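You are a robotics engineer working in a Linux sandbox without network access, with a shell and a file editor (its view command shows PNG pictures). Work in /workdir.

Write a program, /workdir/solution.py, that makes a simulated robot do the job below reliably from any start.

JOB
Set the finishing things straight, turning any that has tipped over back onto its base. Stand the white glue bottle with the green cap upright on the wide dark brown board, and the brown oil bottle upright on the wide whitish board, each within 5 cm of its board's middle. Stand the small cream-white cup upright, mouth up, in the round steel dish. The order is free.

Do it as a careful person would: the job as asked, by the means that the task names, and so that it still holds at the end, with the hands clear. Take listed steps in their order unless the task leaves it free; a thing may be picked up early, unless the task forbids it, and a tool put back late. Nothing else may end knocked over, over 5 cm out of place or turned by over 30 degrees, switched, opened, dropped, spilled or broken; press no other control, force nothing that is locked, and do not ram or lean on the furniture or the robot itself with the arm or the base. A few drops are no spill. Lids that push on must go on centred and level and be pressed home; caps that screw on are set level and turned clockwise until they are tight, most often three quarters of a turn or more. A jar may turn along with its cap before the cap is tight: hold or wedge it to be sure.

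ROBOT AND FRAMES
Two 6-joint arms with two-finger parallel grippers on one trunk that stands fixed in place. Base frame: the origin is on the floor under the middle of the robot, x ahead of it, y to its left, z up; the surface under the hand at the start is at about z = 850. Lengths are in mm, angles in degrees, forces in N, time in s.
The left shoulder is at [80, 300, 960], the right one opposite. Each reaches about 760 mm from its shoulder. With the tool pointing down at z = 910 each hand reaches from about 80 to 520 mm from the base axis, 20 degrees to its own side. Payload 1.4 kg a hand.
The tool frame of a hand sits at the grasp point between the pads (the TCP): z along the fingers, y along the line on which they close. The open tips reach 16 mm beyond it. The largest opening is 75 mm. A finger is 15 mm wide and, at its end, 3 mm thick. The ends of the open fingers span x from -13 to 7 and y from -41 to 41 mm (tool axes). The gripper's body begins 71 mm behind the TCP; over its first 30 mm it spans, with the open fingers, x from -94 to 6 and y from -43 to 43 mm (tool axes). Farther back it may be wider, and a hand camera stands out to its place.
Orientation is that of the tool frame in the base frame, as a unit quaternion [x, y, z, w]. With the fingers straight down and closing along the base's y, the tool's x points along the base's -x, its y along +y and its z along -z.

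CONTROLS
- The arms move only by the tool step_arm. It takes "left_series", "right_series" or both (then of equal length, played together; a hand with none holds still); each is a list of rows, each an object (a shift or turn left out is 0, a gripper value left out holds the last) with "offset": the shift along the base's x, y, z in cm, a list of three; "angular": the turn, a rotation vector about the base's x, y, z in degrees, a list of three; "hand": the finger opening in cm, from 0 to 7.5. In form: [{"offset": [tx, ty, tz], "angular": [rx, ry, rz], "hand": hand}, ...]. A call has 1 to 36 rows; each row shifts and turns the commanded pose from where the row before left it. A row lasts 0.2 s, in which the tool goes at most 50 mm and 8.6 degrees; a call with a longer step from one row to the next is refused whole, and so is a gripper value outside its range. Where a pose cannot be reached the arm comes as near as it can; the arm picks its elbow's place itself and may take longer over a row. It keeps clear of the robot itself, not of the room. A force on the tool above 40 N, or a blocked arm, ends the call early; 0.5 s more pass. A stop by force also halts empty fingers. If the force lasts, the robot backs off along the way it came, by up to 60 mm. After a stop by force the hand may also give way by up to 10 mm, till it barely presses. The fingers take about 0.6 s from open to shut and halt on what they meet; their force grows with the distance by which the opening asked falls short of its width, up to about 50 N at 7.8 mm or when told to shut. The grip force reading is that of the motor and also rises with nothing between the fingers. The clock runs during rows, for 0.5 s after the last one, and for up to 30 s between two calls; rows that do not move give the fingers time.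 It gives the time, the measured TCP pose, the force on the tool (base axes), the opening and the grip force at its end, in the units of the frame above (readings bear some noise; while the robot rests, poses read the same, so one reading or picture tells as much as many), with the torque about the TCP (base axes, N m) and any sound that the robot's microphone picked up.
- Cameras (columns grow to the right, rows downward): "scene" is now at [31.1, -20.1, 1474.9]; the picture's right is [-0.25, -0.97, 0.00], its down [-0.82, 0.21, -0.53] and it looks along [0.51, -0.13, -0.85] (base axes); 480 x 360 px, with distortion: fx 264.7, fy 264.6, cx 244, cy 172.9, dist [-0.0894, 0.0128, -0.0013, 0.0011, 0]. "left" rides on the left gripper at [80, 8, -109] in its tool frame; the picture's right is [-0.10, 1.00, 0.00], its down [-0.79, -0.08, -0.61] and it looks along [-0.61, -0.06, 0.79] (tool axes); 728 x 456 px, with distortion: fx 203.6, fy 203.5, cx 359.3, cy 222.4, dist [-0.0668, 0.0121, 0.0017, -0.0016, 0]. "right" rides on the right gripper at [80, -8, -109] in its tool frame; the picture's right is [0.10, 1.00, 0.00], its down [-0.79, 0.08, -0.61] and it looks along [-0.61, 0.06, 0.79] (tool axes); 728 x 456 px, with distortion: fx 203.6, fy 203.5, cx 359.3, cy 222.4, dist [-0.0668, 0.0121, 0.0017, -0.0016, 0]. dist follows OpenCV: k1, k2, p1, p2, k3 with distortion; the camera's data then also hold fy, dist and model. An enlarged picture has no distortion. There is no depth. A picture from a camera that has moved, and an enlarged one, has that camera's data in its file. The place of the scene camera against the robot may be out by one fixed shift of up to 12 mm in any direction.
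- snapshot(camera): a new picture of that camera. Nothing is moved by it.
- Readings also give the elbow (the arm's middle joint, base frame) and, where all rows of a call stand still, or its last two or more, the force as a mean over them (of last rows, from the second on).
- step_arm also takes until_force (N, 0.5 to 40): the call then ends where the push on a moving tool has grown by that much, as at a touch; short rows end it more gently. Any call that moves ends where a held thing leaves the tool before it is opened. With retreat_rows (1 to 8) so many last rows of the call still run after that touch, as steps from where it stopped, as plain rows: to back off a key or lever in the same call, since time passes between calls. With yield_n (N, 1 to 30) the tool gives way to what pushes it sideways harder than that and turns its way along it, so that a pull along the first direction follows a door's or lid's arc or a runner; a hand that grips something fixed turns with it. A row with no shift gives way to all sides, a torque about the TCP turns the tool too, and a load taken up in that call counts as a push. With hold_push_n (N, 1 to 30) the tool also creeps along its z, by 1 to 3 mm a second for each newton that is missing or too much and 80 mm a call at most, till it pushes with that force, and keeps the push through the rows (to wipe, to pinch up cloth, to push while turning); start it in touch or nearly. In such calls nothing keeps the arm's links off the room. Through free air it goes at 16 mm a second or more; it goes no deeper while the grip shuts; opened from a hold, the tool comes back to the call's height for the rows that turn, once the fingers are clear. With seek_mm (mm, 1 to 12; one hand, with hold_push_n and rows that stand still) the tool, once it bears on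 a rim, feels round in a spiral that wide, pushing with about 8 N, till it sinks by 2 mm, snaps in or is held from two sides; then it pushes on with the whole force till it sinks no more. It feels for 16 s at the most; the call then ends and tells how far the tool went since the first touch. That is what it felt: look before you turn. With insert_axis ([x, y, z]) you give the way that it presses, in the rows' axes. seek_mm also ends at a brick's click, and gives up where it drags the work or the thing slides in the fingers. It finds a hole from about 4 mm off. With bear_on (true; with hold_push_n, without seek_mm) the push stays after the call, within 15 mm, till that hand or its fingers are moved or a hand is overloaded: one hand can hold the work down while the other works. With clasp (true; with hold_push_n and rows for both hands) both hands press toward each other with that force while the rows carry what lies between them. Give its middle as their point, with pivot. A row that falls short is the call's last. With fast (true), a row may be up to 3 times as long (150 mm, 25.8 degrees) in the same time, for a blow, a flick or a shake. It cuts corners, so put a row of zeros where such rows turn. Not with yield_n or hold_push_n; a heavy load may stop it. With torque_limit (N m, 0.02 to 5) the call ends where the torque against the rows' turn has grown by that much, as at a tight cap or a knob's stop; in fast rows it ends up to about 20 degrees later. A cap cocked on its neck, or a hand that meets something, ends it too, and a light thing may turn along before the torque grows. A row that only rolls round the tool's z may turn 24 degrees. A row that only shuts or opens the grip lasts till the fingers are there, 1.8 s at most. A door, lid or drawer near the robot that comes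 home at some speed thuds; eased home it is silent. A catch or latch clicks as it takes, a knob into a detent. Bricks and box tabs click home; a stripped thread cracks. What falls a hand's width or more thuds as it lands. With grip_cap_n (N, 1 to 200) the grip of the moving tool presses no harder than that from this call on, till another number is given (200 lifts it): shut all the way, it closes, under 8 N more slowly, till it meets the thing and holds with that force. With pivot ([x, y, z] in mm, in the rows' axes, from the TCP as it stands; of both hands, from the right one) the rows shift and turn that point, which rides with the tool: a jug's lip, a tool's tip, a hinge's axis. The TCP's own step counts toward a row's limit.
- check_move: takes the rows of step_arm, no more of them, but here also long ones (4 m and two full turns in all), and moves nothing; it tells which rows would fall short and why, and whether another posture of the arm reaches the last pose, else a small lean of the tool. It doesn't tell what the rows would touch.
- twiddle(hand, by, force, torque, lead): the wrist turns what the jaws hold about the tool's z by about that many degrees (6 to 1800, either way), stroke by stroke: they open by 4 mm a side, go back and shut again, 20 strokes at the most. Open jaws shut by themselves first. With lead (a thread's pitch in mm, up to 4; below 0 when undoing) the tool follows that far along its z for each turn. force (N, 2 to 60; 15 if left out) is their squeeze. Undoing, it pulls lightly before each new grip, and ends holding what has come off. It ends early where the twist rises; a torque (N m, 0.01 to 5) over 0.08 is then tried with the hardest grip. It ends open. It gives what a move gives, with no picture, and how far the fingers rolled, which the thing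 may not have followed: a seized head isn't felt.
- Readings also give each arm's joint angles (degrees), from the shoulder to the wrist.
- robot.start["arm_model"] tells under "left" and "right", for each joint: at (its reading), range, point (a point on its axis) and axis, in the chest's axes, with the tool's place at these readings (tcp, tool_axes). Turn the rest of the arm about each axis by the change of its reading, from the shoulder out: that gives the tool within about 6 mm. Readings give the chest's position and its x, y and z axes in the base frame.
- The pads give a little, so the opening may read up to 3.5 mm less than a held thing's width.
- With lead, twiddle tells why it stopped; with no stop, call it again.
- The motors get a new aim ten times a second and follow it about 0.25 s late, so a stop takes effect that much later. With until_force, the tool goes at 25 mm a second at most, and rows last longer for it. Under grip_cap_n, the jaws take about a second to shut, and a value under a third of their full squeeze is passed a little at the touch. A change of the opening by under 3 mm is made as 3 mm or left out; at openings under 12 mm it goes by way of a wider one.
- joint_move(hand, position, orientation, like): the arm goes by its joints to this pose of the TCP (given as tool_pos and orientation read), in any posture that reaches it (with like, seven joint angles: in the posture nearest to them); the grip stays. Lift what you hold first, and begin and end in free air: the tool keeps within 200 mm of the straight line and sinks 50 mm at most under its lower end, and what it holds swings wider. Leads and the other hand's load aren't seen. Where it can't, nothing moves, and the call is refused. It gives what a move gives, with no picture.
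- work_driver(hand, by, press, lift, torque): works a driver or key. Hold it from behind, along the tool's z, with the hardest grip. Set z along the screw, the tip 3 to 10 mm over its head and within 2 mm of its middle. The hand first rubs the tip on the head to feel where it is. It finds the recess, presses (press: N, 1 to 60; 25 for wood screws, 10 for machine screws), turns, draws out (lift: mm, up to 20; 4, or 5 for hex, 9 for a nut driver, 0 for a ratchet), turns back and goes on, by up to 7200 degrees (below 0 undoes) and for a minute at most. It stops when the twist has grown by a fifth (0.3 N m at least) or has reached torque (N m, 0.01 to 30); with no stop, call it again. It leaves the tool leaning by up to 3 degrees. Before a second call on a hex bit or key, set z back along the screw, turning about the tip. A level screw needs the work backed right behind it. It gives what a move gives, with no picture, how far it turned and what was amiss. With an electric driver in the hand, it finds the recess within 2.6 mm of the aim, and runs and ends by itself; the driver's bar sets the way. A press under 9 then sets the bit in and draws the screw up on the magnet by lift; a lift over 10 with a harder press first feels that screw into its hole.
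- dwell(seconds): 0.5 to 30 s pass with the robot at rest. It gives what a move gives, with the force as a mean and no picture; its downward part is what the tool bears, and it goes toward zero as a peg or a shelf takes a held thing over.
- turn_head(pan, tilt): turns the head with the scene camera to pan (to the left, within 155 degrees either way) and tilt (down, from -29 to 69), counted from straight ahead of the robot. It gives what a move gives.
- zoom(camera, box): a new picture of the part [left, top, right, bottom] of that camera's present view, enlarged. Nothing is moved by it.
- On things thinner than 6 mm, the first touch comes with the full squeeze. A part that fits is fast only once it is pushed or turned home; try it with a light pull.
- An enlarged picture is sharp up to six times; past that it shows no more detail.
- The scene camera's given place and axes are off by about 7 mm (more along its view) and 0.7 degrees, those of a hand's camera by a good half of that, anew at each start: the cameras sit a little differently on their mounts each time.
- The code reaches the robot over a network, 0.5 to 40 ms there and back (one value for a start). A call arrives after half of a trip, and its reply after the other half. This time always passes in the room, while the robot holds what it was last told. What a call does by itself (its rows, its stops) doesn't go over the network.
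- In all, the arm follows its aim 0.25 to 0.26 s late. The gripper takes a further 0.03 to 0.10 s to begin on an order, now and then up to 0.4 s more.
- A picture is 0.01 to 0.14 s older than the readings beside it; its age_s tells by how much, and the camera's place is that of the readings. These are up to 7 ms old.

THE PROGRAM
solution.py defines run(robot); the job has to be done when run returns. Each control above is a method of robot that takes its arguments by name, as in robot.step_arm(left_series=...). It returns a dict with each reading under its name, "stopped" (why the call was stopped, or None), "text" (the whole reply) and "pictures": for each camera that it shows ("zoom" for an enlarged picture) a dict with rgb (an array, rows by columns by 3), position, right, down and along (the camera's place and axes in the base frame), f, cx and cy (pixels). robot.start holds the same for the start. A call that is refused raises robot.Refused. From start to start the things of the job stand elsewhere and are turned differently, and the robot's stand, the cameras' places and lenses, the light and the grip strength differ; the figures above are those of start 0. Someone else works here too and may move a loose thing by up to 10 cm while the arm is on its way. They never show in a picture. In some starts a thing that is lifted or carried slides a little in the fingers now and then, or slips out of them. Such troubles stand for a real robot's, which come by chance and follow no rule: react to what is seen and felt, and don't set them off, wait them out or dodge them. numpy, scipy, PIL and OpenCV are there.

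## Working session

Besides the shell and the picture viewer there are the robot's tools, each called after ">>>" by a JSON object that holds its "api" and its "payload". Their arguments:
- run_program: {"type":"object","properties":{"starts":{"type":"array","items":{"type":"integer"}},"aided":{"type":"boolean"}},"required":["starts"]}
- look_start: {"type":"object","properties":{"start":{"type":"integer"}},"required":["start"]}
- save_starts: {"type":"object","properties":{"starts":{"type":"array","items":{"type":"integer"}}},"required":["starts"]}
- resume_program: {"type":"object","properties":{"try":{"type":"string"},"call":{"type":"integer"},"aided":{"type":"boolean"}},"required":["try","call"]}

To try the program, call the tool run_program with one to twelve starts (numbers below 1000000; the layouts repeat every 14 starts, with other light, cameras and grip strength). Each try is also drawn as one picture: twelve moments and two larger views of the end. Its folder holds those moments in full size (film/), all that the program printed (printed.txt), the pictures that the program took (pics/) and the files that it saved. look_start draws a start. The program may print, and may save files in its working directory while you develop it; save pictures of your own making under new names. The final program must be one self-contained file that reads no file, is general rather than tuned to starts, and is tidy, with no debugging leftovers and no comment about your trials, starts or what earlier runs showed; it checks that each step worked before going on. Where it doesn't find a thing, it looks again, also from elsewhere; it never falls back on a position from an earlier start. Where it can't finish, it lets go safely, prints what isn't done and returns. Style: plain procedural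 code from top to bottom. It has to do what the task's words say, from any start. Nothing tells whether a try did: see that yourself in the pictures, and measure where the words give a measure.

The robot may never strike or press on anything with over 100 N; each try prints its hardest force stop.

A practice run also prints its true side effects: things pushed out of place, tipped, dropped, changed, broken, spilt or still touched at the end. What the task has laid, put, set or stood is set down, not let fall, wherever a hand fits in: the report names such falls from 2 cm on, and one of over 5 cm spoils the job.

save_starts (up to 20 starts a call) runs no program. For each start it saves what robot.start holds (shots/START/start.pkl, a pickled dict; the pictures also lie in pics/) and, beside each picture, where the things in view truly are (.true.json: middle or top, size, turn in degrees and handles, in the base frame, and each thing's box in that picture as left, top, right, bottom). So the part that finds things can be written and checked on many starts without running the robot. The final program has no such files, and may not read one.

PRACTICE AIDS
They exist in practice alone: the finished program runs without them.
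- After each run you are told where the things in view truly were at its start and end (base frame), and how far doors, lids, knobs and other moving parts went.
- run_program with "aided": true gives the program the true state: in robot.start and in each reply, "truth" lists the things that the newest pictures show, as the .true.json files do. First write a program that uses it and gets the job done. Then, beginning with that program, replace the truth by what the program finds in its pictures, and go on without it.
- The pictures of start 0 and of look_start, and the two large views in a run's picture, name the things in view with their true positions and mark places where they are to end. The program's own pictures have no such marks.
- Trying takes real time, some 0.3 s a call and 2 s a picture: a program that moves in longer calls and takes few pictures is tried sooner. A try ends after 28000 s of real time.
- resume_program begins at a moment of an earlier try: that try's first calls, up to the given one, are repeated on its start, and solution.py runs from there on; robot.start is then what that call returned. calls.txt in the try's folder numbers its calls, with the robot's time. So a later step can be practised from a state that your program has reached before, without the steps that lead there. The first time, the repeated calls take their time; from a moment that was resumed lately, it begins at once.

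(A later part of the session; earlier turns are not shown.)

>>> {"api": "run_program", "payload": {"starts": [36,37,38,40,44,45,48,49], "aided": true}}

```text
start 36: the program ran to its end; ended at 295 s after 177 calls; force stops 0; side effects: none; picture: runs/009_start36/film.png
truly, at the start (base frame, mm): glue bottle middle [491.0, -253.0, 879.0], turned -1.0 degrees; walnut board middle [700.0, 10.0, 861.0], turned -82.0 degrees; oil bottle middle [564.0, 155.0, 944.0], turned -90.0 degrees; ash board middle [674.0, 273.0, 860.0], turned 87.0 degrees; oil dish middle [473.0, 27.0, 891.0], turned -85.0 degrees; spare dish top [617.0, -261.0, 864.0], turned 117.0 degrees; lid middle [488.0, -332.0, 878.0], turned -1.0 degrees; rubber stamp middle [515.0, 170.0, 889.0], turned -96.0 degrees; tape measure middle [500.0, -110.0, 883.0], turned -90.0 degrees; steel parts dish middle [617.0, -261.0, 871.0], turned 117.0 degrees; lid middle [564.0, 155.0, 1033.0], turned -90.0 degrees; duct tape middle [567.0, 40.0, 874.0], turned -90.0 degrees; wood shaving middle [650.0, -520.0, 853.0], turned 8.0 degrees; oak rail middle [500.0, 620.0, 865.0], turned -90.0 degrees; right bench drawer middle [579.0, -515.0, 695.0], slid to 0.0 (shut 0.0, open 360.0); middle bench drawer middle [579.0, 75.0, 695.0], slid to 0.0 (shut 0.0, open 360.0)
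truly, at the end (base frame, mm): glue bottle middle [703.0, 8.0, 956.0], turned 53.0 degrees; walnut board middle [700.0, 10.0, 861.0], turned -82.0 degrees; oil bottle middle [678.0, 275.0, 964.0], turned -79.0 degrees; ash board middle [674.0, 273.0, 860.0], turned 87.0 degrees; oil dish middle [614.0, -264.0, 887.0], turned -165.0 degrees; spare dish top [617.0, -261.0, 864.0], turned 117.0 degrees; vice screw bar middle [285.0, -800.0, 896.0], turned to 0.0 degrees (shut 0.0, open 200.0); oak rail middle [500.0, 620.0, 865.0], turned -90.0 degrees; vice jaw middle [360.0, -800.0, 920.0], slid to 0.0 (shut 0.0, open 80.0); ash offcut middle [415.0, 740.0, 862.0], turned -60.0 degrees; walnut offcut middle [480.0, 770.0, 862.0], turned -90.0 degrees; oak stick middle [620.0, -630.0, 862.0], turned 0.0 degrees; wood shaving middle [640.0, -450.0, 852.0], turned -128.0 degrees; wood shaving middle [650.0, -520.0, 853.0], turned 8.0 degrees; rubber stamp middle [515.0, 170.0, 889.0], turned -96.0 degrees
truly, parts that move: right bench drawer slides from 0 (shut) to 360 (open) mm: 0 at the start, 0 to 0 on the way, 0 at the end; middle bench drawer slides from 0 (shut) to 360 (open) mm: 0 at the start, 0 to 0 on the way, 0 at the end; vice screw bar turns from 0 (shut) to 200 (open) degrees: 0 at the start, 0 to 0 on the way, 0 at the end; vice jaw slides from 0 (shut) to 80 (open) mm: 0 at the start, 0 to 0 on the way, 0 at the end; right dowel slides from 0 (shut) to 14 (open) mm: 0 at the start, 0 to 0 on the way, 0 at the end
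Both bottles and the cup stand upright on their places.

start 37: the program ran to its end; ended at 375 s after 245 calls; force stops 0; side effects: none; picture: runs/009_start37/film.png
truly, at the start (base frame, mm): glue bottle middle [541.0, -303.0, 879.0], turned -1.0 degrees; walnut board middle [742.0, -60.0, 861.0], turned -90.0 degrees; oil bottle middle [614.0, 105.0, 944.0], turned -90.0 degrees; ash board middle [746.0, 255.0, 860.0], turned 86.0 degrees; oil dish middle [523.0, -23.0, 891.0], turned -85.0 degrees; spare dish top [669.0, -339.0, 864.0], turned -61.0 degrees; rubber stamp middle [565.0, 120.0, 889.0], turned -96.0 degrees; lid middle [538.0, -382.0, 878.0], turned -1.0 degrees; oak rail middle [550.0, 570.0, 865.0], turned -90.0 degrees; vice screw bar middle [335.0, -850.0, 896.0], turned to 0.0 degrees (shut 0.0, open 200.0); vice jaw middle [410.0, -850.0, 920.0], slid to 0.0 (shut 0.0, open 80.0); lid middle [614.0, 105.0, 1033.0], turned -90.0 degrees; right bench drawer middle [629.0, -565.0, 695.0], slid to 0.0 (shut 0.0, open 360.0); oak stick middle [670.0, -680.0, 862.0], turned 0.0 degrees; duct tape middle [617.0, -10.0, 874.0], turned -90.0 degrees; steel parts dish middle [669.0, -339.0, 871.0], turned -61.0 degrees
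truly, at the end (base frame, mm): glue bottle middle [734.0, -68.0, 956.0], turned 60.0 degrees; walnut board middle [742.0, -60.0, 861.0], turned -90.0 degrees; oil bottle middle [749.0, 250.0, 964.0], turned -73.0 degrees; ash board middle [746.0, 255.0, 860.0], turned 86.0 degrees; oil dish middle [673.0, -338.0, 887.0], turned 166.0 degrees; spare dish top [669.0, -339.0, 864.0], turned -61.0 degrees; ash offcut middle [465.0, 690.0, 862.0], turned -60.0 degrees; oak rail middle [550.0, 570.0, 865.0], turned -90.0 degrees; vice screw bar middle [335.0, -850.0, 896.0], turned to 0.0 degrees (shut 0.0, open 200.0); walnut offcut middle [530.0, 720.0, 862.0], turned -90.0 degrees; vice jaw middle [410.0, -850.0, 920.0], slid to 0.0 (shut 0.0, open 80.0)
truly, parts that move: vice screw bar turns from 0 (shut) to 200 (open) degrees: 0 at the start, 0 to 0 on the way, 0 at the end; vice jaw slides from 0 (shut) to 80 (open) mm: 0 at the start, 0 to 0 on the way, 0 at the end; right bench drawer slides from 0 (shut) to 360 (open) mm: 0 at the start, 0 to 0 on the way, 0 at the end; right dowel slides from 0 (shut) to 14 (open) mm: 0 at the start, 0 to 0 on the way, 0 at the end; middle bench drawer slides from 0 (shut) to 360 (open) mm: 0 at the start, 0 to 0 on the way, 0 at the end; left bench drawer slides from 0 (shut) to 360 (open) mm: 0 at the start, 0 to 0 on the way, 0 at the end
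Trouble: the cup lies otherwise than it seemed
Both bottles and the cup stand upright on their places.

start 38: the program ran to its end; ended at 303 s after 185 calls; force stops 0; side effects: none; picture: runs/009_start38/film.png
truly, at the start (base frame, mm): glue bottle middle [441.0, -303.0, 879.0], turned -1.0 degrees; walnut board middle [725.0, -98.0, 861.0], turned -177.0 degrees; oil bottle middle [514.0, 105.0, 944.0], turned -90.0 degrees; ash board middle [560.0, 234.0, 860.0], turned 6.0 degrees; oil dish middle [423.0, -23.0, 891.0], turned -85.0 degrees; spare dish top [564.0, -344.0, 864.0], turned -158.0 degrees; rubber stamp middle [465.0, 120.0, 889.0], turned -96.0 degrees; lid middle [438.0, -382.0, 878.0], turned -1.0 degrees; lid middle [514.0, 105.0, 1033.0], turned -90.0 degrees; oak rail middle [450.0, 570.0, 865.0], turned -90.0 degrees; right bench drawer middle [529.0, -565.0, 695.0], slid to 0.0 (shut 0.0, open 360.0); oak stick middle [570.0, -680.0, 862.0], turned 0.0 degrees; right dowel middle [670.0, 460.0, 898.0], slid to 0.0 (shut 0.0, open 14.0); steel parts dish middle [564.0, -344.0, 871.0], turned -158.0 degrees; duct tape middle [517.0, -10.0, 874.0], turned -90.0 degrees; walnut stick middle [570.0, -755.0, 862.0], turned 5.0 degrees
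truly, at the end (base frame, mm): glue bottle middle [733.0, -92.0, 956.0], turned 57.0 degrees; walnut board middle [725.0, -98.0, 861.0], turned -177.0 degrees; oil bottle middle [559.0, 224.0, 964.0], turned -80.0 degrees; ash board middle [560.0, 234.0, 860.0], turned 6.0 degrees; oil dish middle [564.0, -345.0, 887.0], turned -165.0 degrees; spare dish top [564.0, -344.0, 864.0], turned -158.0 degrees; oak rail middle [450.0, 570.0, 865.0], turned -90.0 degrees; ash offcut middle [365.0, 690.0, 862.0], turned -60.0 degrees; walnut offcut middle [430.0, 720.0, 862.0], turned -90.0 degrees; steel parts dish middle [564.0, -344.0, 871.0], turned -158.0 degrees; wood shaving middle [590.0, -500.0, 852.0], turned -128.0 degrees; vice jaw middle [310.0, -850.0, 920.0], slid to 0.0 (shut 0.0, open 80.0); wood shaving middle [600.0, -570.0, 853.0], turned 8.0 degrees; vice screw bar middle [235.0, -850.0, 896.0], turned to 0.0 degrees (shut 0.0, open 200.0); tape measure middle [450.0, -160.0, 883.0], turned -90.0 degrees; oak stick middle [570.0, -680.0, 862.0], turned 0.0 degrees
truly, parts that move: right bench drawer slides from 0 (shut) to 360 (open) mm: 0 at the start, 0 to 0 on the way, 0 at the end; right dowel slides from 0 (shut) to 14 (open) mm: 0 at the start, 0 to 0 on the way, 0 at the end; middle bench drawer slides from 0 (shut) to 360 (open) mm: 0 at the start, 0 to 0 on the way, 0 at the end; vice screw bar turns from 0 (shut) to 200 (open) degrees: 0 at the start, 0 to 0 on the way, 0 at the end; vice jaw slides from 0 (shut) to 80 (open) mm: 0 at the start, 0 to 0 on the way, 0 at the end; left bench drawer slides from 0 (shut) to 360 (open) mm: 0 at the start, 0 to 0 on the way, 0 at the end
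Both bottles and the cup stand upright on their places.

start 40: the program ran to its end; ended at 296 s after 180 calls; force stops 0; side effects: none; picture: runs/009_start40/film.png
truly, at the start (base frame, mm): glue bottle middle [441.0, -303.0, 879.0], turned -1.0 degrees; walnut board middle [661.0, -37.0, 861.0], turned 91.0 degrees; oil bottle middle [514.0, 105.0, 944.0], turned -90.0 degrees; ash board middle [620.0, 224.0, 860.0], turned 90.0 degrees; oil dish middle [423.0, -23.0, 891.0], turned -85.0 degrees; spare dish top [549.0, -390.0, 864.0], turned 87.0 degrees; rubber stamp middle [465.0, 120.0, 889.0], turned -96.0 degrees; lid middle [438.0, -382.0, 878.0], turned -1.0 degrees; lid middle [514.0, 105.0, 1033.0], turned -90.0 degrees; oak rail middle [450.0, 570.0, 865.0], turned -90.0 degrees; steel parts dish middle [549.0, -390.0, 871.0], turned 87.0 degrees; right bench drawer middle [529.0, -565.0, 695.0], slid to 0.0 (shut 0.0, open 360.0); oak stick middle [570.0, -680.0, 862.0], turned 0.0 degrees; right dowel middle [670.0, 460.0, 898.0], slid to 0.0 (shut 0.0, open 14.0); duct tape middle [517.0, -10.0, 874.0], turned -90.0 degrees; walnut stick middle [570.0, -755.0, 862.0], turned 5.0 degrees
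truly, at the end (base frame, mm): glue bottle middle [667.0, -26.0, 956.0], turned 51.0 degrees; walnut board middle [661.0, -37.0, 861.0], turned 91.0 degrees; oil bottle middle [622.0, 223.0, 964.0], turned -77.0 degrees; ash board middle [620.0, 224.0, 860.0], turned 90.0 degrees; oil dish middle [550.0, -390.0, 887.0], turned -150.0 degrees; spare dish top [549.0, -390.0, 864.0], turned 87.0 degrees; oak rail middle [450.0, 570.0, 865.0], turned -90.0 degrees; ash offcut middle [365.0, 690.0, 862.0], turned -60.0 degrees; walnut offcut middle [430.0, 720.0, 862.0], turned -90.0 degrees; steel parts dish middle [549.0, -390.0, 871.0], turned 87.0 degrees; vice jaw middle [310.0, -850.0, 920.0], slid to 0.0 (shut 0.0, open 80.0); vice screw bar middle [235.0, -850.0, 896.0], turned to 0.0 degrees (shut 0.0, open 200.0); wood shaving middle [590.0, -500.0, 852.0], turned -128.0 degrees; wood shaving middle [600.0, -570.0, 853.0], turned 8.0 degrees; oak stick middle [570.0, -680.0, 862.0], turned 0.0 degrees; tape measure middle [450.0, -160.0, 883.0], turned -90.0 degrees
truly, parts that move: right bench drawer slides from 0 (shut) to 360 (open) mm: 0 at the start, 0 to 0 on the way, 0 at the end; right dowel slides from 0 (shut) to 14 (open) mm: 0 at the start, 0 to 0 on the way, 0 at the end; middle bench drawer slides from 0 (shut) to 360 (open) mm: 0 at the start, 0 to 0 on the way, 0 at the end; vice jaw slides from 0 (shut) to 80 (open) mm: 0 at the start, 0 to 0 on the way, 0 at the end; vice screw bar turns from 0 (shut) to 200 (open) degrees: 0 at the start, 0 to 0 on the way, 0 at the end; left bench drawer slides from 0 (shut) to 360 (open) mm: 0 at the start, 0 to 0 on the way, 0 at the end
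Both bottles and the cup stand upright on their places.

start 44: the program ran to its end; ended at 492 s after 294 calls; force stops 0; side effects: none; picture: runs/009_start44/film.png
truly, at the start (base frame, mm): glue bottle middle [491.0, -253.0, 879.0], turned -1.0 degrees; walnut board middle [769.0, -6.0, 861.0], turned -17.0 degrees; oil bottle middle [564.0, 155.0, 944.0], turned -90.0 degrees; ash board middle [695.0, 219.0, 860.0], turned 88.0 degrees; oil dish middle [473.0, 27.0, 891.0], turned -85.0 degrees; spare dish top [633.0, -257.0, 864.0], turned -79.0 degrees; lid middle [488.0, -332.0, 878.0], turned -1.0 degrees; rubber stamp middle [515.0, 170.0, 889.0], turned -96.0 degrees; tape measure middle [500.0, -110.0, 883.0], turned -90.0 degrees; steel parts dish middle [633.0, -257.0, 871.0], turned -79.0 degrees; lid middle [564.0, 155.0, 1033.0], turned -90.0 degrees; duct tape middle [567.0, 40.0, 874.0], turned -90.0 degrees; oak rail middle [500.0, 620.0, 865.0], turned -90.0 degrees; wood shaving middle [650.0, -520.0, 853.0], turned 8.0 degrees; right bench drawer middle [579.0, -515.0, 695.0], slid to 0.0 (shut 0.0, open 360.0); middle bench drawer middle [579.0, 75.0, 695.0], slid to 0.0 (shut 0.0, open 360.0)
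truly, at the end (base frame, mm): glue bottle middle [747.0, -11.0, 956.0], turned 46.0 degrees; walnut board middle [769.0, -6.0, 861.0], turned -17.0 degrees; oil bottle middle [698.0, 207.0, 964.0], turned -83.0 degrees; ash board middle [695.0, 219.0, 860.0], turned 88.0 degrees; oil dish middle [638.0, -260.0, 887.0], turned -142.0 degrees; spare dish top [633.0, -257.0, 864.0], turned -79.0 degrees; oak rail middle [500.0, 620.0, 865.0], turned -90.0 degrees; vice screw bar middle [285.0, -800.0, 896.0], turned to 0.0 degrees (shut 0.0, open 200.0); ash offcut middle [415.0, 740.0, 862.0], turned -60.0 degrees; vice jaw middle [360.0, -800.0, 920.0], slid to 0.0 (shut 0.0, open 80.0); walnut offcut middle [480.0, 770.0, 862.0], turned -90.0 degrees; oak stick middle [620.0, -630.0, 862.0], turned 0.0 degrees; wood shaving middle [640.0, -450.0, 852.0], turned -128.0 degrees; wood shaving middle [650.0, -520.0, 853.0], turned 8.0 degrees; rubber stamp middle [514.0, 171.0, 889.0], turned -97.0 degrees
truly, parts that move: right bench drawer slides from 0 (shut) to 360 (open) mm: 0 at the start, 0 to 0 on the way, 0 at the end; middle bench drawer slides from 0 (shut) to 360 (open) mm: 0 at the start, 0 to 0 on the way, 0 at the end; right dowel slides from 0 (shut) to 14 (open) mm: 0 at the start, 0 to 0 on the way, 0 at the end; vice screw bar turns from 0 (shut) to 200 (open) degrees: 0 at the start, 0 to 0 on the way, 0 at the end; vice jaw slides from 0 (shut) to 80 (open) mm: 0 at the start, 0 to 0 on the way, 0 at the end
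Trouble: the cup is no longer where it was
Trouble: the cup lies otherwise than it seemed
Both bottles and the cup stand upright on their places.

start 45: the program ran to its end; ended at 296 s after 177 calls; force stops 0; side effects: none; picture: runs/009_start45/film.png
truly, at the start (base frame, mm): glue bottle middle [491.0, -253.0, 879.0], turned -1.0 degrees; walnut board middle [700.0, 10.0, 861.0], turned -82.0 degrees; oil bottle middle [564.0, 155.0, 944.0], turned -90.0 degrees; ash board middle [700.0, 280.0, 860.0], turned -96.0 degrees; oil dish middle [473.0, 27.0, 891.0], turned -85.0 degrees; spare dish top [631.0, -278.0, 864.0], turned -168.0 degrees; lid middle [488.0, -332.0, 878.0], turned -1.0 degrees; rubber stamp middle [515.0, 170.0, 889.0], turned -96.0 degrees; tape measure middle [500.0, -110.0, 883.0], turned -90.0 degrees; steel parts dish middle [631.0, -278.0, 871.0], turned -168.0 degrees; lid middle [564.0, 155.0, 1033.0], turned -90.0 degrees; duct tape middle [567.0, 40.0, 874.0], turned -90.0 degrees; wood shaving middle [650.0, -520.0, 853.0], turned 8.0 degrees; right bench drawer middle [579.0, -515.0, 695.0], slid to 0.0 (shut 0.0, open 360.0); oak rail middle [500.0, 620.0, 865.0], turned -90.0 degrees; middle bench drawer middle [579.0, 75.0, 695.0], slid to 0.0 (shut 0.0, open 360.0)
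truly, at the end (base frame, mm): glue bottle middle [704.0, 13.0, 956.0], turned 51.0 degrees; walnut board middle [700.0, 10.0, 861.0], turned -82.0 degrees; oil bottle middle [702.0, 279.0, 964.0], turned -72.0 degrees; ash board middle [700.0, 280.0, 860.0], turned -96.0 degrees; oil dish middle [632.0, -280.0, 887.0], turned 178.0 degrees; spare dish top [631.0, -278.0, 864.0], turned -168.0 degrees; oak rail middle [500.0, 620.0, 865.0], turned -90.0 degrees; vice screw bar middle [285.0, -800.0, 896.0], turned to 0.0 degrees (shut 0.0, open 200.0); ash offcut middle [415.0, 740.0, 862.0], turned -60.0 degrees; vice jaw middle [360.0, -800.0, 920.0], slid to 0.0 (shut 0.0, open 80.0); walnut offcut middle [480.0, 770.0, 862.0], turned -90.0 degrees; oak stick middle [620.0, -630.0, 862.0], turned 0.0 degrees; wood shaving middle [640.0, -450.0, 852.0], turned -128.0 degrees; wood shaving middle [650.0, -520.0, 853.0], turned 8.0 degrees; rubber stamp middle [515.0, 170.0, 889.0], turned -97.0 degrees
truly, parts that move: right bench drawer slides from 0 (shut) to 360 (open) mm: 0 at the start, 0 to 0 on the way, 0 at the end; middle bench drawer slides from 0 (shut) to 360 (open) mm: 0 at the start, 0 to 0 on the way, 0 at the end; vice jaw slides from 0 (shut) to 80 (open) mm: 0 at the start, 0 to 0 on the way, 0 at the end; right dowel slides from 0 (shut) to 14 (open) mm: 0 at the start, 0 to 0 on the way, 0 at the end; vice screw bar turns from 0 (shut) to 200 (open) degrees: 0 at the start, 0 to 0 on the way, 0 at the end
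Both bottles and the cup stand upright on their places.

start 48: the program ran to its end; ended at 299 s after 178 calls; force stops 0; side effects: none; picture: runs/009_start48/film.png
truly, at the start (base frame, mm): glue bottle middle [541.0, -303.0, 879.0], turned -1.0 degrees; walnut board middle [757.0, -33.0, 861.0], turned -83.0 degrees; oil bottle middle [614.0, 105.0, 944.0], turned -90.0 degrees; ash board middle [687.0, 249.0, 860.0], turned -14.0 degrees; oil dish middle [523.0, -23.0, 891.0], turned -85.0 degrees; spare dish top [690.0, -296.0, 864.0], turned -23.0 degrees; rubber stamp middle [565.0, 120.0, 889.0], turned -96.0 degrees; lid middle [538.0, -382.0, 878.0], turned -1.0 degrees; oak rail middle [550.0, 570.0, 865.0], turned -90.0 degrees; lid middle [614.0, 105.0, 1033.0], turned -90.0 degrees; vice jaw middle [410.0, -850.0, 920.0], slid to 0.0 (shut 0.0, open 80.0); right bench drawer middle [629.0, -565.0, 695.0], slid to 0.0 (shut 0.0, open 360.0); oak stick middle [670.0, -680.0, 862.0], turned 0.0 degrees; duct tape middle [617.0, -10.0, 874.0], turned -90.0 degrees; ash offcut middle [465.0, 690.0, 862.0], turned -60.0 degrees; right dowel middle [770.0, 460.0, 898.0], slid to 0.0 (shut 0.0, open 14.0)
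truly, at the end (base frame, mm): glue bottle middle [763.0, -48.0, 956.0], turned 50.0 degrees; walnut board middle [757.0, -33.0, 861.0], turned -83.0 degrees; oil bottle middle [688.0, 244.0, 964.0], turned -77.0 degrees; ash board middle [687.0, 249.0, 860.0], turned -14.0 degrees; oil dish middle [686.0, -298.0, 887.0], turned -176.0 degrees; spare dish top [690.0, -296.0, 864.0], turned -23.0 degrees; ash offcut middle [465.0, 690.0, 862.0], turned -60.0 degrees; oak rail middle [550.0, 570.0, 865.0], turned -90.0 degrees; vice screw bar middle [335.0, -850.0, 896.0], turned to 0.0 degrees (shut 0.0, open 200.0); walnut offcut middle [530.0, 720.0, 862.0], turned -90.0 degrees; vice jaw middle [410.0, -850.0, 920.0], slid to 0.0 (shut 0.0, open 80.0)
truly, parts that move: vice jaw slides from 0 (shut) to 80 (open) mm: 0 at the start, 0 to 0 on the way, 0 at the end; right bench drawer slides from 0 (shut) to 360 (open) mm: 0 at the start, 0 to 0 on the way, 0 at the end; right dowel slides from 0 (shut) to 14 (open) mm: 0 at the start, 0 to 0 on the way, 0 at the end; middle bench drawer slides from 0 (shut) to 360 (open) mm: 0 at the start, 0 to 0 on the way, 0 at the end; left bench drawer slides from 0 (shut) to 360 (open) mm: 0 at the start, 0 to 0 on the way, 0 at the end; vice screw bar turns from 0 (shut) to 200 (open) degrees: 0 at the start, 0 to 0 on the way, 0 at the end
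Both bottles and the cup stand upright on their places.

start 49: the program ran to its end; ended at 386 s after 226 calls; force stops 0; side effects: none; picture: runs/009_start49/film.png
truly, at the start (base frame, mm): glue bottle middle [491.0, -253.0, 879.0], turned -1.0 degrees; walnut board middle [714.0, 8.0, 861.0], turned -91.0 degrees; oil bottle middle [564.0, 155.0, 944.0], turned -90.0 degrees; ash board middle [696.0, 321.0, 860.0], turned 95.0 degrees; oil dish middle [473.0, 27.0, 891.0], turned -85.0 degrees; spare dish top [600.0, -285.0, 864.0], turned 124.0 degrees; lid middle [488.0, -332.0, 878.0], turned -1.0 degrees; rubber stamp middle [515.0, 170.0, 889.0], turned -96.0 degrees; steel parts dish middle [600.0, -285.0, 871.0], turned 124.0 degrees; tape measure middle [500.0, -110.0, 883.0], turned -90.0 degrees; lid middle [564.0, 155.0, 1033.0], turned -90.0 degrees; duct tape middle [567.0, 40.0, 874.0], turned -90.0 degrees; wood shaving middle [650.0, -520.0, 853.0], turned 8.0 degrees; right bench drawer middle [579.0, -515.0, 695.0], slid to 0.0 (shut 0.0, open 360.0); oak rail middle [500.0, 620.0, 865.0], turned -90.0 degrees; middle bench drawer middle [579.0, 75.0, 695.0], slid to 0.0 (shut 0.0, open 360.0)
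truly, at the end (base frame, mm): glue bottle middle [721.0, 10.0, 956.0], turned 45.0 degrees; walnut board middle [714.0, 8.0, 861.0], turned -91.0 degrees; oil bottle middle [705.0, 317.0, 964.0], turned -71.0 degrees; ash board middle [696.0, 321.0, 860.0], turned 95.0 degrees; oil dish middle [603.0, -286.0, 887.0], turned 170.0 degrees; spare dish top [600.0, -285.0, 864.0], turned 125.0 degrees; oak rail middle [500.0, 620.0, 865.0], turned -90.0 degrees; vice screw bar middle [285.0, -800.0, 896.0], turned to 0.0 degrees (shut 0.0, open 200.0); ash offcut middle [415.0, 740.0, 862.0], turned -60.0 degrees; vice jaw middle [360.0, -800.0, 920.0], slid to 0.0 (shut 0.0, open 80.0); walnut offcut middle [480.0, 770.0, 862.0], turned -90.0 degrees; oak stick middle [620.0, -630.0, 862.0], turned 0.0 degrees; wood shaving middle [640.0, -450.0, 852.0], turned -128.0 degrees; wood shaving middle [650.0, -520.0, 853.0], turned 8.0 degrees; steel parts dish middle [600.0, -285.0, 871.0], turned 125.0 degrees; rubber stamp middle [515.0, 170.0, 889.0], turned -96.0 degrees
truly, parts that move: right bench drawer slides from 0 (shut) to 360 (open) mm: 0 at the start, 0 to 0 on the way, 0 at the end; middle bench drawer slides from 0 (shut) to 360 (open) mm: 0 at the start, 0 to 0 on the way, 0 at the end; right dowel slides from 0 (shut) to 14 (open) mm: 0 at the start, 0 to 0 on the way, 0 at the end; vice screw bar turns from 0 (shut) to 200 (open) degrees: 0 at the start, 0 to 0 on the way, 0 at the end; vice jaw slides from 0 (shut) to 80 (open) mm: 0 at the start, 0 to 0 on the way, 0 at the end
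Both bottles and the cup stand upright on their places.
```

```bash
cd /workdir; for s in 37 44 49; do echo == $s; grep -E ">>>|!!|PLAN|measure.*cup|sight.*cup|head shift|END|lowered" runs/009_start$s/dev.txt | cut -c1-210; done; grep -h "head shift\|^.\{8\}arm" runs/009*/dev.txt | cut -c1-100
```

```text
== 37
[ 16.1] head shift [0.  0.  8.2]
[ 16.1]   measure #4 cup sc 1.06 (0.56+0.46) [519.5 -26.7 887.9] tilt 29 err [-3.5 -3.7 -3.1] ttilt 46
[ 74.0] PLAN oil bottle left [  5.   0. 100.] lean 18 q [-21.  31. 101. -26.  -3.  -5.]   0.4s call 64
[134.9]   lowered to [0.6 0.5 5.7] [ 0.  -0.3  0.3] 2.1/-1 12.6/-2 9.7/-1 10.9/-0 1.6/-1 6.7/-2 -0.7/0 2.7/-1 1.6/-0 1.8/-1 -0.2/-1 relax [-0.  -0.2 -0.7]
[150.9] PLAN glue bottle right [ 5.  0. 86.] lean 6 q [-8. 50. 57. 70. -6. 83.]   1.9s call 118
[237.1]   lowered to [-0.5 -1.6  5.7] [-0.3  0.3 -0. ] 5.0/-1 15.0/-1 8.0/-3 5.2/-2 -0.0/-2 2.3/-1 1.7/-1 0.2/-1 2.5/-3 0.8/-1 relax [-1.8 -1.6 -8.2] 0.8/-0 relax [ 0.2 -0.9  0.3]
[255.1] PLAN cup right [  0.  -40.5  34. ] lean 44 q [ 29.  23. 110. -16.  -2. -22.]   0.3s call 177
[266.8]   sight #56 cup sc 0.65 d [-7.5 -1.9 -0.5] rot [ -5.2 -27.1  -2.3] world [522.3 -24.4 894.8] tilt 46.6 err [-0.7 -1.4  3.8] ttilt 46 open 28.1 g 0
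[266.8] >>> Trouble: the cup lies otherwise than it seemed call 182
[273.1]   measure #57 cup sc 1.22 (0.73+0.38) [525.9 -18.8 891.7] tilt 44 err [2.9 4.2 0.7] ttilt 46
[284.1] PLAN cup right [  0.  -40.5  34. ] lean 44 q [ 23.  27. 116. -36. -29. -39.]   0.4s call 190
[296.2]   sight #62 cup sc 0.67 d [-0.6 -1.  -7.3] rot [-0.5 -4.  -0.6] world [522.4 -24.4 894.9] tilt 46.6 err [-0.6 -1.4  3.9] ttilt 46 open 28.1 g 0
[301.1]   sight #63 cup sc 0.70 d [ 1.7 -2.2 -1. ] rot [0.  0.1 0. ] world [524.  -26.9 894.6] tilt 46.5 err [ 1.  -3.9  3.6] ttilt 46 open 28.1 g 0
[304.7]   sight #64 cup sc 0.69 d [ 0.2  0.5 -0.6] rot [-0.1 -0.1  0.1] world [523.4 -27.3 894.3] tilt 46.5 err [ 0.4 -4.3  3.3] ttilt 46 open 28.1 g 0
[316.9]   sight #65 cup sc 0.56 d [ 0.8 -2.2 -2.5] rot [-0.4 -0.4  0.3] world [507.9 -46.1 949. ] tilt 46.1 err [ 0.9 -6.1  5. ] ttilt 45 open 6.5 g 60
[330.9]   sight #66 cup sc 0.78 d [-2.   0.9  5.6] rot [-0.8 -8.9 -1.5] world [ 678.6 -337.7  941.8] tilt 8.7 err [ 0.6 -3.7  4.8] ttilt 7 open 5.5 g 60
[342.1]   sight #69 cup sc 0.81 d [ 0.1 -0.  -0.1] rot [-0.2 -0.   0.1] world [ 669.3 -342.5  942. ] tilt 0.3 err [ 1.3 -1.5  5. ] ttilt 2 open 5.5 g 60
[358.4]   lowered to [3.7 0.2 3.9] [-0.1 -0.9 -0.1] 15.9/0 12.4/-1 5.9/-1 2.2/-2 -1.6/-3 1.5/-0 3.4/0 1.4/-1 2.0/0 6.5/-2 1.3/1 relax [-1.  -0.3 -0.2]
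[360.6]   sight #73 cup sc 0.67 d [ 1.1 -0.7 -1.2] rot [ 0.1 -0.3 -0.1] world [ 673.  -339.8  890.7] tilt 1.4 err [-0.  -1.8  3.7] ttilt 0 open 27.6 g 0
[373.2]   measure #74 cup sc 1.24 (0.73+0.40) [ 676.5 -336.9  887.9] tilt 1 err [3.5 1.1 0.9] ttilt 0
[373.2] >>> Both bottles and the cup stand upright on their places. call 245
[373.2] END cpu 84 calls 245
== 44
[ 16.1] head shift [0. 0. 3.]
[ 16.1]   measure #3 cup sc 1.27 (0.65+0.60) [475.2  27.  891.7] tilt 43 err [ 2.2 -0.   0.7] ttilt 46
[ 57.5] PLAN oil bottle left [  5.   0. 100.] lean 18 q [-17.  25. 113. -25.  -4.   1.]   0.6s call 31
[115.2]   lowered to [1.  0.2 6.9] [-0.1 -0.8  0. ] 3.9/-4 2.9/-1 6.9/-2 4.8/-1 7.4/0 5.4/0 4.7/-1 2.1/-1 2.7/0 0.2/0 -0.1/0 0.3/1 relax [-0.5 -0.2 -0.2]
[130.5] PLAN glue bottle right [ 5.  0. 96.] lean -0 q [-1. 41. 73. 69. -1. 88.]   4.7s call 81
[191.2]   lowered to [ 0.1  0.3 -1.5] [ 0.1 -0.2 -0. ] 5.4/-5 3.8/-2 5.4/-1 5.0/-0 4.7/-2 8.0/-1 3.1/-1 1.6/0 7.2/-2 3.7/-2 3.8/-1 3.5/-1 1.0/-0 -0.0/4 0.3/4 0.3/5 relax [ 0.2 -0.8  0.6]
[205.4] PLAN glue bottle right [ 5.  0. 96.] lean -0 q [-1. 36. 81. 65.  0. 45.]   5.0s call 127
[265.4]   lowered to [0.3 0.2 8.3] [ 0.2 -0.5  0.1] -0.0/-1 2.9/-0 7.4/-1 9.1/-1 8.9/0 7.6/-1 1.5/-0 7.5/-0 -1.3/-1 1.0/0 0.4/-1 0.1/-1 relax [ 0.  -0.9 -0.5]
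[284.9] PLAN cup right [  0.  -40.5  34. ] lean 58 q [ 33.  25. 111. -16.  -9. -30.]   0.2s call 172
[297.6]   sight #40 cup sc 0.61 d [-3.9  4.7 -2.2] rot [ 0.8 -3.2 -1.2] world [470.4  30.5 894.5] tilt 46.3 err [-2.6  3.5  3.5] ttilt 46 open 27.6 g 0
[302.4]   sight #41 cup sc 0.58 d [-0.5 -0.4 -0.9] rot [-0.2 -0.   0.1] world [470.1  30.  895.4] tilt 46.1 err [-2.9  3.   4.4] ttilt 46 open 27.6 g 0
[305.8]   sight #42 cup sc 0.65 d [ 1.3 -1.3  0.6] rot [ 0.4 -0.3 -0.3] world [471.4  28.9 894.6] tilt 46.7 err [-1.6  1.9  3.6] ttilt 46 open 27.6 g 0
[321.8]   sight #43 cup sc 0.65 d [-1.8 -0.5  0.6] rot [-1.8 -1.1  0.8] world [456.4  28.  946.3] tilt 46.0 err [-1.6  5.   4.3] ttilt 45 open 5.5 g 58
[331.2]   sight #44 cup sc 0.48 d [-0.  -0.3 -1.8] rot [-0.4 -1.4 -0. ] world [416.9  80.  931.6] tilt 1.8 err [-2.1  5.   4.6] ttilt 1 open 5.5 g 58
[348.6]   lowered to [3.1 1.3 5. ] [ 1.1 -0.9  0.1] 6.5/-3 3.9/-2 6.3/-0 6.4/0 8.4/-1 3.9/0 6.2/0 5.3/-0 2.7/1 2.6/1 0.5/1 0.1/1 0.3/2 relax [ 0.9 -0.5 -0.1]
[350.5]   sight #46 cup sc 0.53 d [-1.1  0.4  3.6] rot [ 0.4 -0.1 -0.2] world [420.7  83.4 874.5] tilt 1.2 err [-0.3  5.4  1.5] ttilt 0 open 27.6 g 0
[365.4]   measure #47 cup sc 1.40 (0.75+0.59) [424.1  78.6 873.7] tilt 1 err [3.1 0.6 0.7] ttilt 0
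[365.4] PLAN cup right [  0.  -40.5  34. ] lean 44 q [39. 31. 99.  6. -4.  9.]   0.1s call 223
[376.8]   measure #50 cup sc 0.92 (0.56+0.26) [463.3  38.9 884. ] tilt 23 err [11.3  5.9 11. ] ttilt 0
[376.8] >>> Trouble: the cup is no longer where it was call 228
[392.6] PLAN cup right [  0.  -40.5  34. ] lean 58 q [ 33.  27. 105.  -3.  -6.   1.]   0.2s call 235
[401.9]   sight #56 cup sc 0.63 d [13.9  5.7 -3.4] rot [-1.2 20.5  5.2] world [450.2  38.2 875.9] tilt 2.1 err [-1.8  5.2  2.9] ttilt 0 open 27.6 g 0
[401.9] >>> Trouble: the cup lies otherwise than it seemed call 239
[407.5]   measure #57 cup sc 1.46 (0.81+0.58) [454.3  33.3 873.8] tilt 1 err [2.3 0.3 0.8] ttilt 0
[417.4] PLAN cup right [  0.  -40.5  34. ] lean 44 q [ 32.  29. 101.   6.  -6.   7.]   0.1s call 246
[426.8]   sight #61 cup sc 0.64 d [ 0.6  6.7 -0.8] rot [-0.3 -0.5  0.2] world [450.3  38.6 875.2] tilt 1.8 err [-1.7  5.6  2.2] ttilt 0 open 27.6 g 0
[430.2]   sight #62 cup sc 0.63 d [ 0.   0.1 -0.6] rot [ 0.  -0.1 -0. ] world [449.9  38.4 875.6] tilt 1.9 err [-2.1  5.4  2.6] ttilt 0 open 27.6 g 0
[433.6]   sight #63 cup sc 0.70 d [ 0.3 -1.1 -0.4] rot [ 0.  -0.1 -0.1] world [450.   37.2 875.5] tilt 1.9 err [-2.   4.2  2.5] ttilt 0 open 27.6 g 0
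[447.0]   sight #64 cup sc 0.76 d [ 0.1 -1.5 -3.1] rot [-0.7 -0.8  0.5] world [436.2  35.4 930.9] tilt 3.6 err [-1.8  5.4  3.9] ttilt 2 open 7.2 g 58
[457.8]   sight #65 cup sc 0.75 d [-0.2  0.4  1.5] rot [-0.8 -1.2  0.4] world [ 632.4 -257.6  941.2] tilt 0.7 err [-0.6  1.4  2.2] ttilt 2 open 6.7 g 58
[477.5]   lowered to [ 5.  -1.2  1.4] [ 0.  -1.7  0.2] 3.2/0 8.5/-1 11.7/0 5.0/-0 4.5/-0 1.2/1 5.2/0 3.5/-0 4.2/1 4.2/-1 0.1/1 0.6/1 0.7/2 0.0/2 relax [ 0.8 -1.6  0.5]
[479.2]   sight #68 cup sc 0.59 d [-2.6  0.8 -0.5] rot [-0.3 -0.1  0.2] world [ 637.2 -257.7  888.2] tilt 1.7 err [-0.8  2.3  1.2] ttilt 0 open 27.7 g 0
[492.5] >>> Both bottles and the cup stand upright on their places. call 294
[492.5] END cpu 86 calls 294
== 49
[ 16.0] head shift [-0. -0. -8.]
[ 16.0]   measure #3 cup sc 1.41 (0.74+0.63) [476.8  27.2 891.6] tilt 44 err [3.8 0.2 0.6] ttilt 46
[ 56.3] PLAN oil bottle left [  5.   0. 100.] lean 18 q [-17.  19. 119. -31.  -4.  -2.]   0.7s call 31
[116.7]   lowered to [1.5 0.  2.2] [ 0.1 -0.8  0. ] -1.1/-1 9.4/-1 6.8/-1 3.6/-1 8.6/-1 5.7/-0 5.4/0 3.6/-1 4.0/-1 3.7/-1 2.1/-1 -0.5/0 0.8/1 0.0/1 relax [-0.1 -0.1 -0.4]
[131.5] PLAN glue bottle right [ 5.  0. 56.] lean -0 q [ 15.  43.  69.  68.  -1. -73.] spare [ 381.7 -460.7  880. ] 8.6s call 83
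[208.0]   lowered to [2.8 0.7 1.4] [-0.  -1.   0.2] 7.0/-2 7.6/-2 4.9/-1 3.3/-1 6.3/-2 5.2/-1 4.2/-0 3.5/0 4.5/-1 4.4/-1 2.0/1 0.7/4 0.2/4 0.2/5 0.5/6 relax [0.5 0.4 1.3]
[222.5] PLAN glue bottle right [ 5.  0. 86.] lean 6 q [ -7.  35.  82.  64.   4. -57.]   2.9s call 129
[286.1]   lowered to [0.2 1.2 4.4] [ 0.2 -0.6  0. ] 1.9/-1 11.5/-2 7.0/-2 -2.3/-0 4.1/-2 9.4/-0 4.7/-1 3.7/-1 4.6/-0 4.6/-1 0.4/0 0.2/1 0.1/-1 0.1/-0 relax [-0.3  0.5 -0.2]
[307.0] PLAN cup right [  0.  -40.5  34. ] lean 71 q [ 35.  21. 113. -11.   3.  -1.]   0.3s call 177
[318.2]   sight #40 cup sc 0.66 d [-1.7  2.8 -1.6] rot [ 0.1 -2.5 -0.5] world [474.9  29.5 893.7] tilt 46.6 err [1.9 2.5 2.7] ttilt 46 open 27.6 g 0
[324.0]   sight #41 cup sc 0.64 d [-0.7  0.2 -0.4] rot [ 0.2 -0.2 -0.1] world [474.8  29.7 894.5] tilt 46.9 err [1.8 2.7 3.5] ttilt 46 open 27.6 g 0
[327.2]   sight #42 cup sc 0.60 d [ 1.  -2.4  0.7] rot [ 0.4  0.1 -0.1] world [476.2  27.7 893.4] tilt 46.9 err [3.2 0.7 2.4] ttilt 46 open 27.6 g 0
[339.1]   sight #43 cup sc 0.63 d [-2.5 -1.5  0. ] rot [-2.1  0.9  0.8] world [463.5  23.3 945.6] tilt 45.2 err [2.5 3.3 3.6] ttilt 44 open 5.4 g 53
[352.0]   sight #44 cup sc 0.75 d [ 0.5 -0.1 -0.1] rot [ 0. -0. -0.] world [ 607.8 -280.8  945.3] tilt 0.8 err [2.8 1.2 2.3] ttilt 2 open 5.4 g 53
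[371.5]   lowered to [ 1.8 -0.2  2. ] [-0.1 -0.8  0.2] 14.0/1 13.1/0 5.4/-2 2.3/-1 0.1/-2 1.7/-5 2.1/-1 3.9/0 5.8/0 5.7/-0 1.1/2 0.9/0 0.1/-1 0.2/1 relax [0.2 0.1 0.7]
[373.6]   sight #47 cup sc 0.68 d [ 0.6 -0.1  0.6] rot [ 0.1 -0.4 -0.1] world [ 605.3 -283.6  888.8] tilt 1.0 err [2.3 2.4 1.8] ttilt 0 open 28.2 g 0
[385.7] >>> Both bottles and the cup stand upright on their places. call 226
[385.7] END cpu 71 calls 226
[ 15.8] head shift [ -0.   -0.  -10.1]
[ 34.7] arm right [ 1.7  1.  -4. ] [7.7 7.5 3. ]
[ 49.0] arm left [ 1.3  1.5 -0.4] [7.2 8.2 0.3]
[ 16.1] head shift [0.  0.  8.2]
[ 51.2] arm right [2.8 0.3 2.4] [11.3 -2.9 -0.9]
[ 65.6] arm left [ 1.4 -1.   3.5] [6.3 7.1 3.3]
[ 16.0] head shift [-0.  -0.  -1.8]
[ 34.9] arm right [ 1.6  2.5 -1. ] [ -2.8 -15.8   4.9]
[ 49.0] arm left [-0.6 -2.5  0.5] [ -6.9 -18.5  -1.5]
[ 15.9] head shift [-0. -0. -3.]
[ 34.0] arm right [ 1.7 -0.3  2.1] [ 1.2 -9.   3.4]
[ 48.3] arm left [-1.5  0.2 -1.8] [-10.6   7.1   2.6]
[ 16.1] head shift [0. 0. 3.]
[ 35.2] arm right [-2.8  0.5  3.9] [-13.5  -0.5   1. ]
[ 49.2] arm left [-4.3 -0.5 -1.9] [-17.    7.1   9.2]
[ 15.8] head shift [0.  0.  0.7]
[ 33.8] arm right [ 0.4 -1.8 -3. ] [ 6.7 -8.4  2.8]
[ 48.3] arm left [ 4.2  0.1 -1.7] [22.   2.1 -2.9]
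[ 16.1] head shift [ -0.   -0.  -12.6]
[ 35.3] arm right [ 5.2  0.8 -2.1] [32.8  0.5 -4.7]
[ 49.5] arm left [4.1 0.9 0.6] [30.3  1.7 -1.2]
[ 16.0] head shift [-0. -0. -8.]
[ 33.8] arm right [ 0.3  1.  -0.4] [ 4.1  5.9 -2.2]
[ 47.9] arm left [ 0.5 -1.9  0.1] [ 3.  -3.5 -1.6]
```

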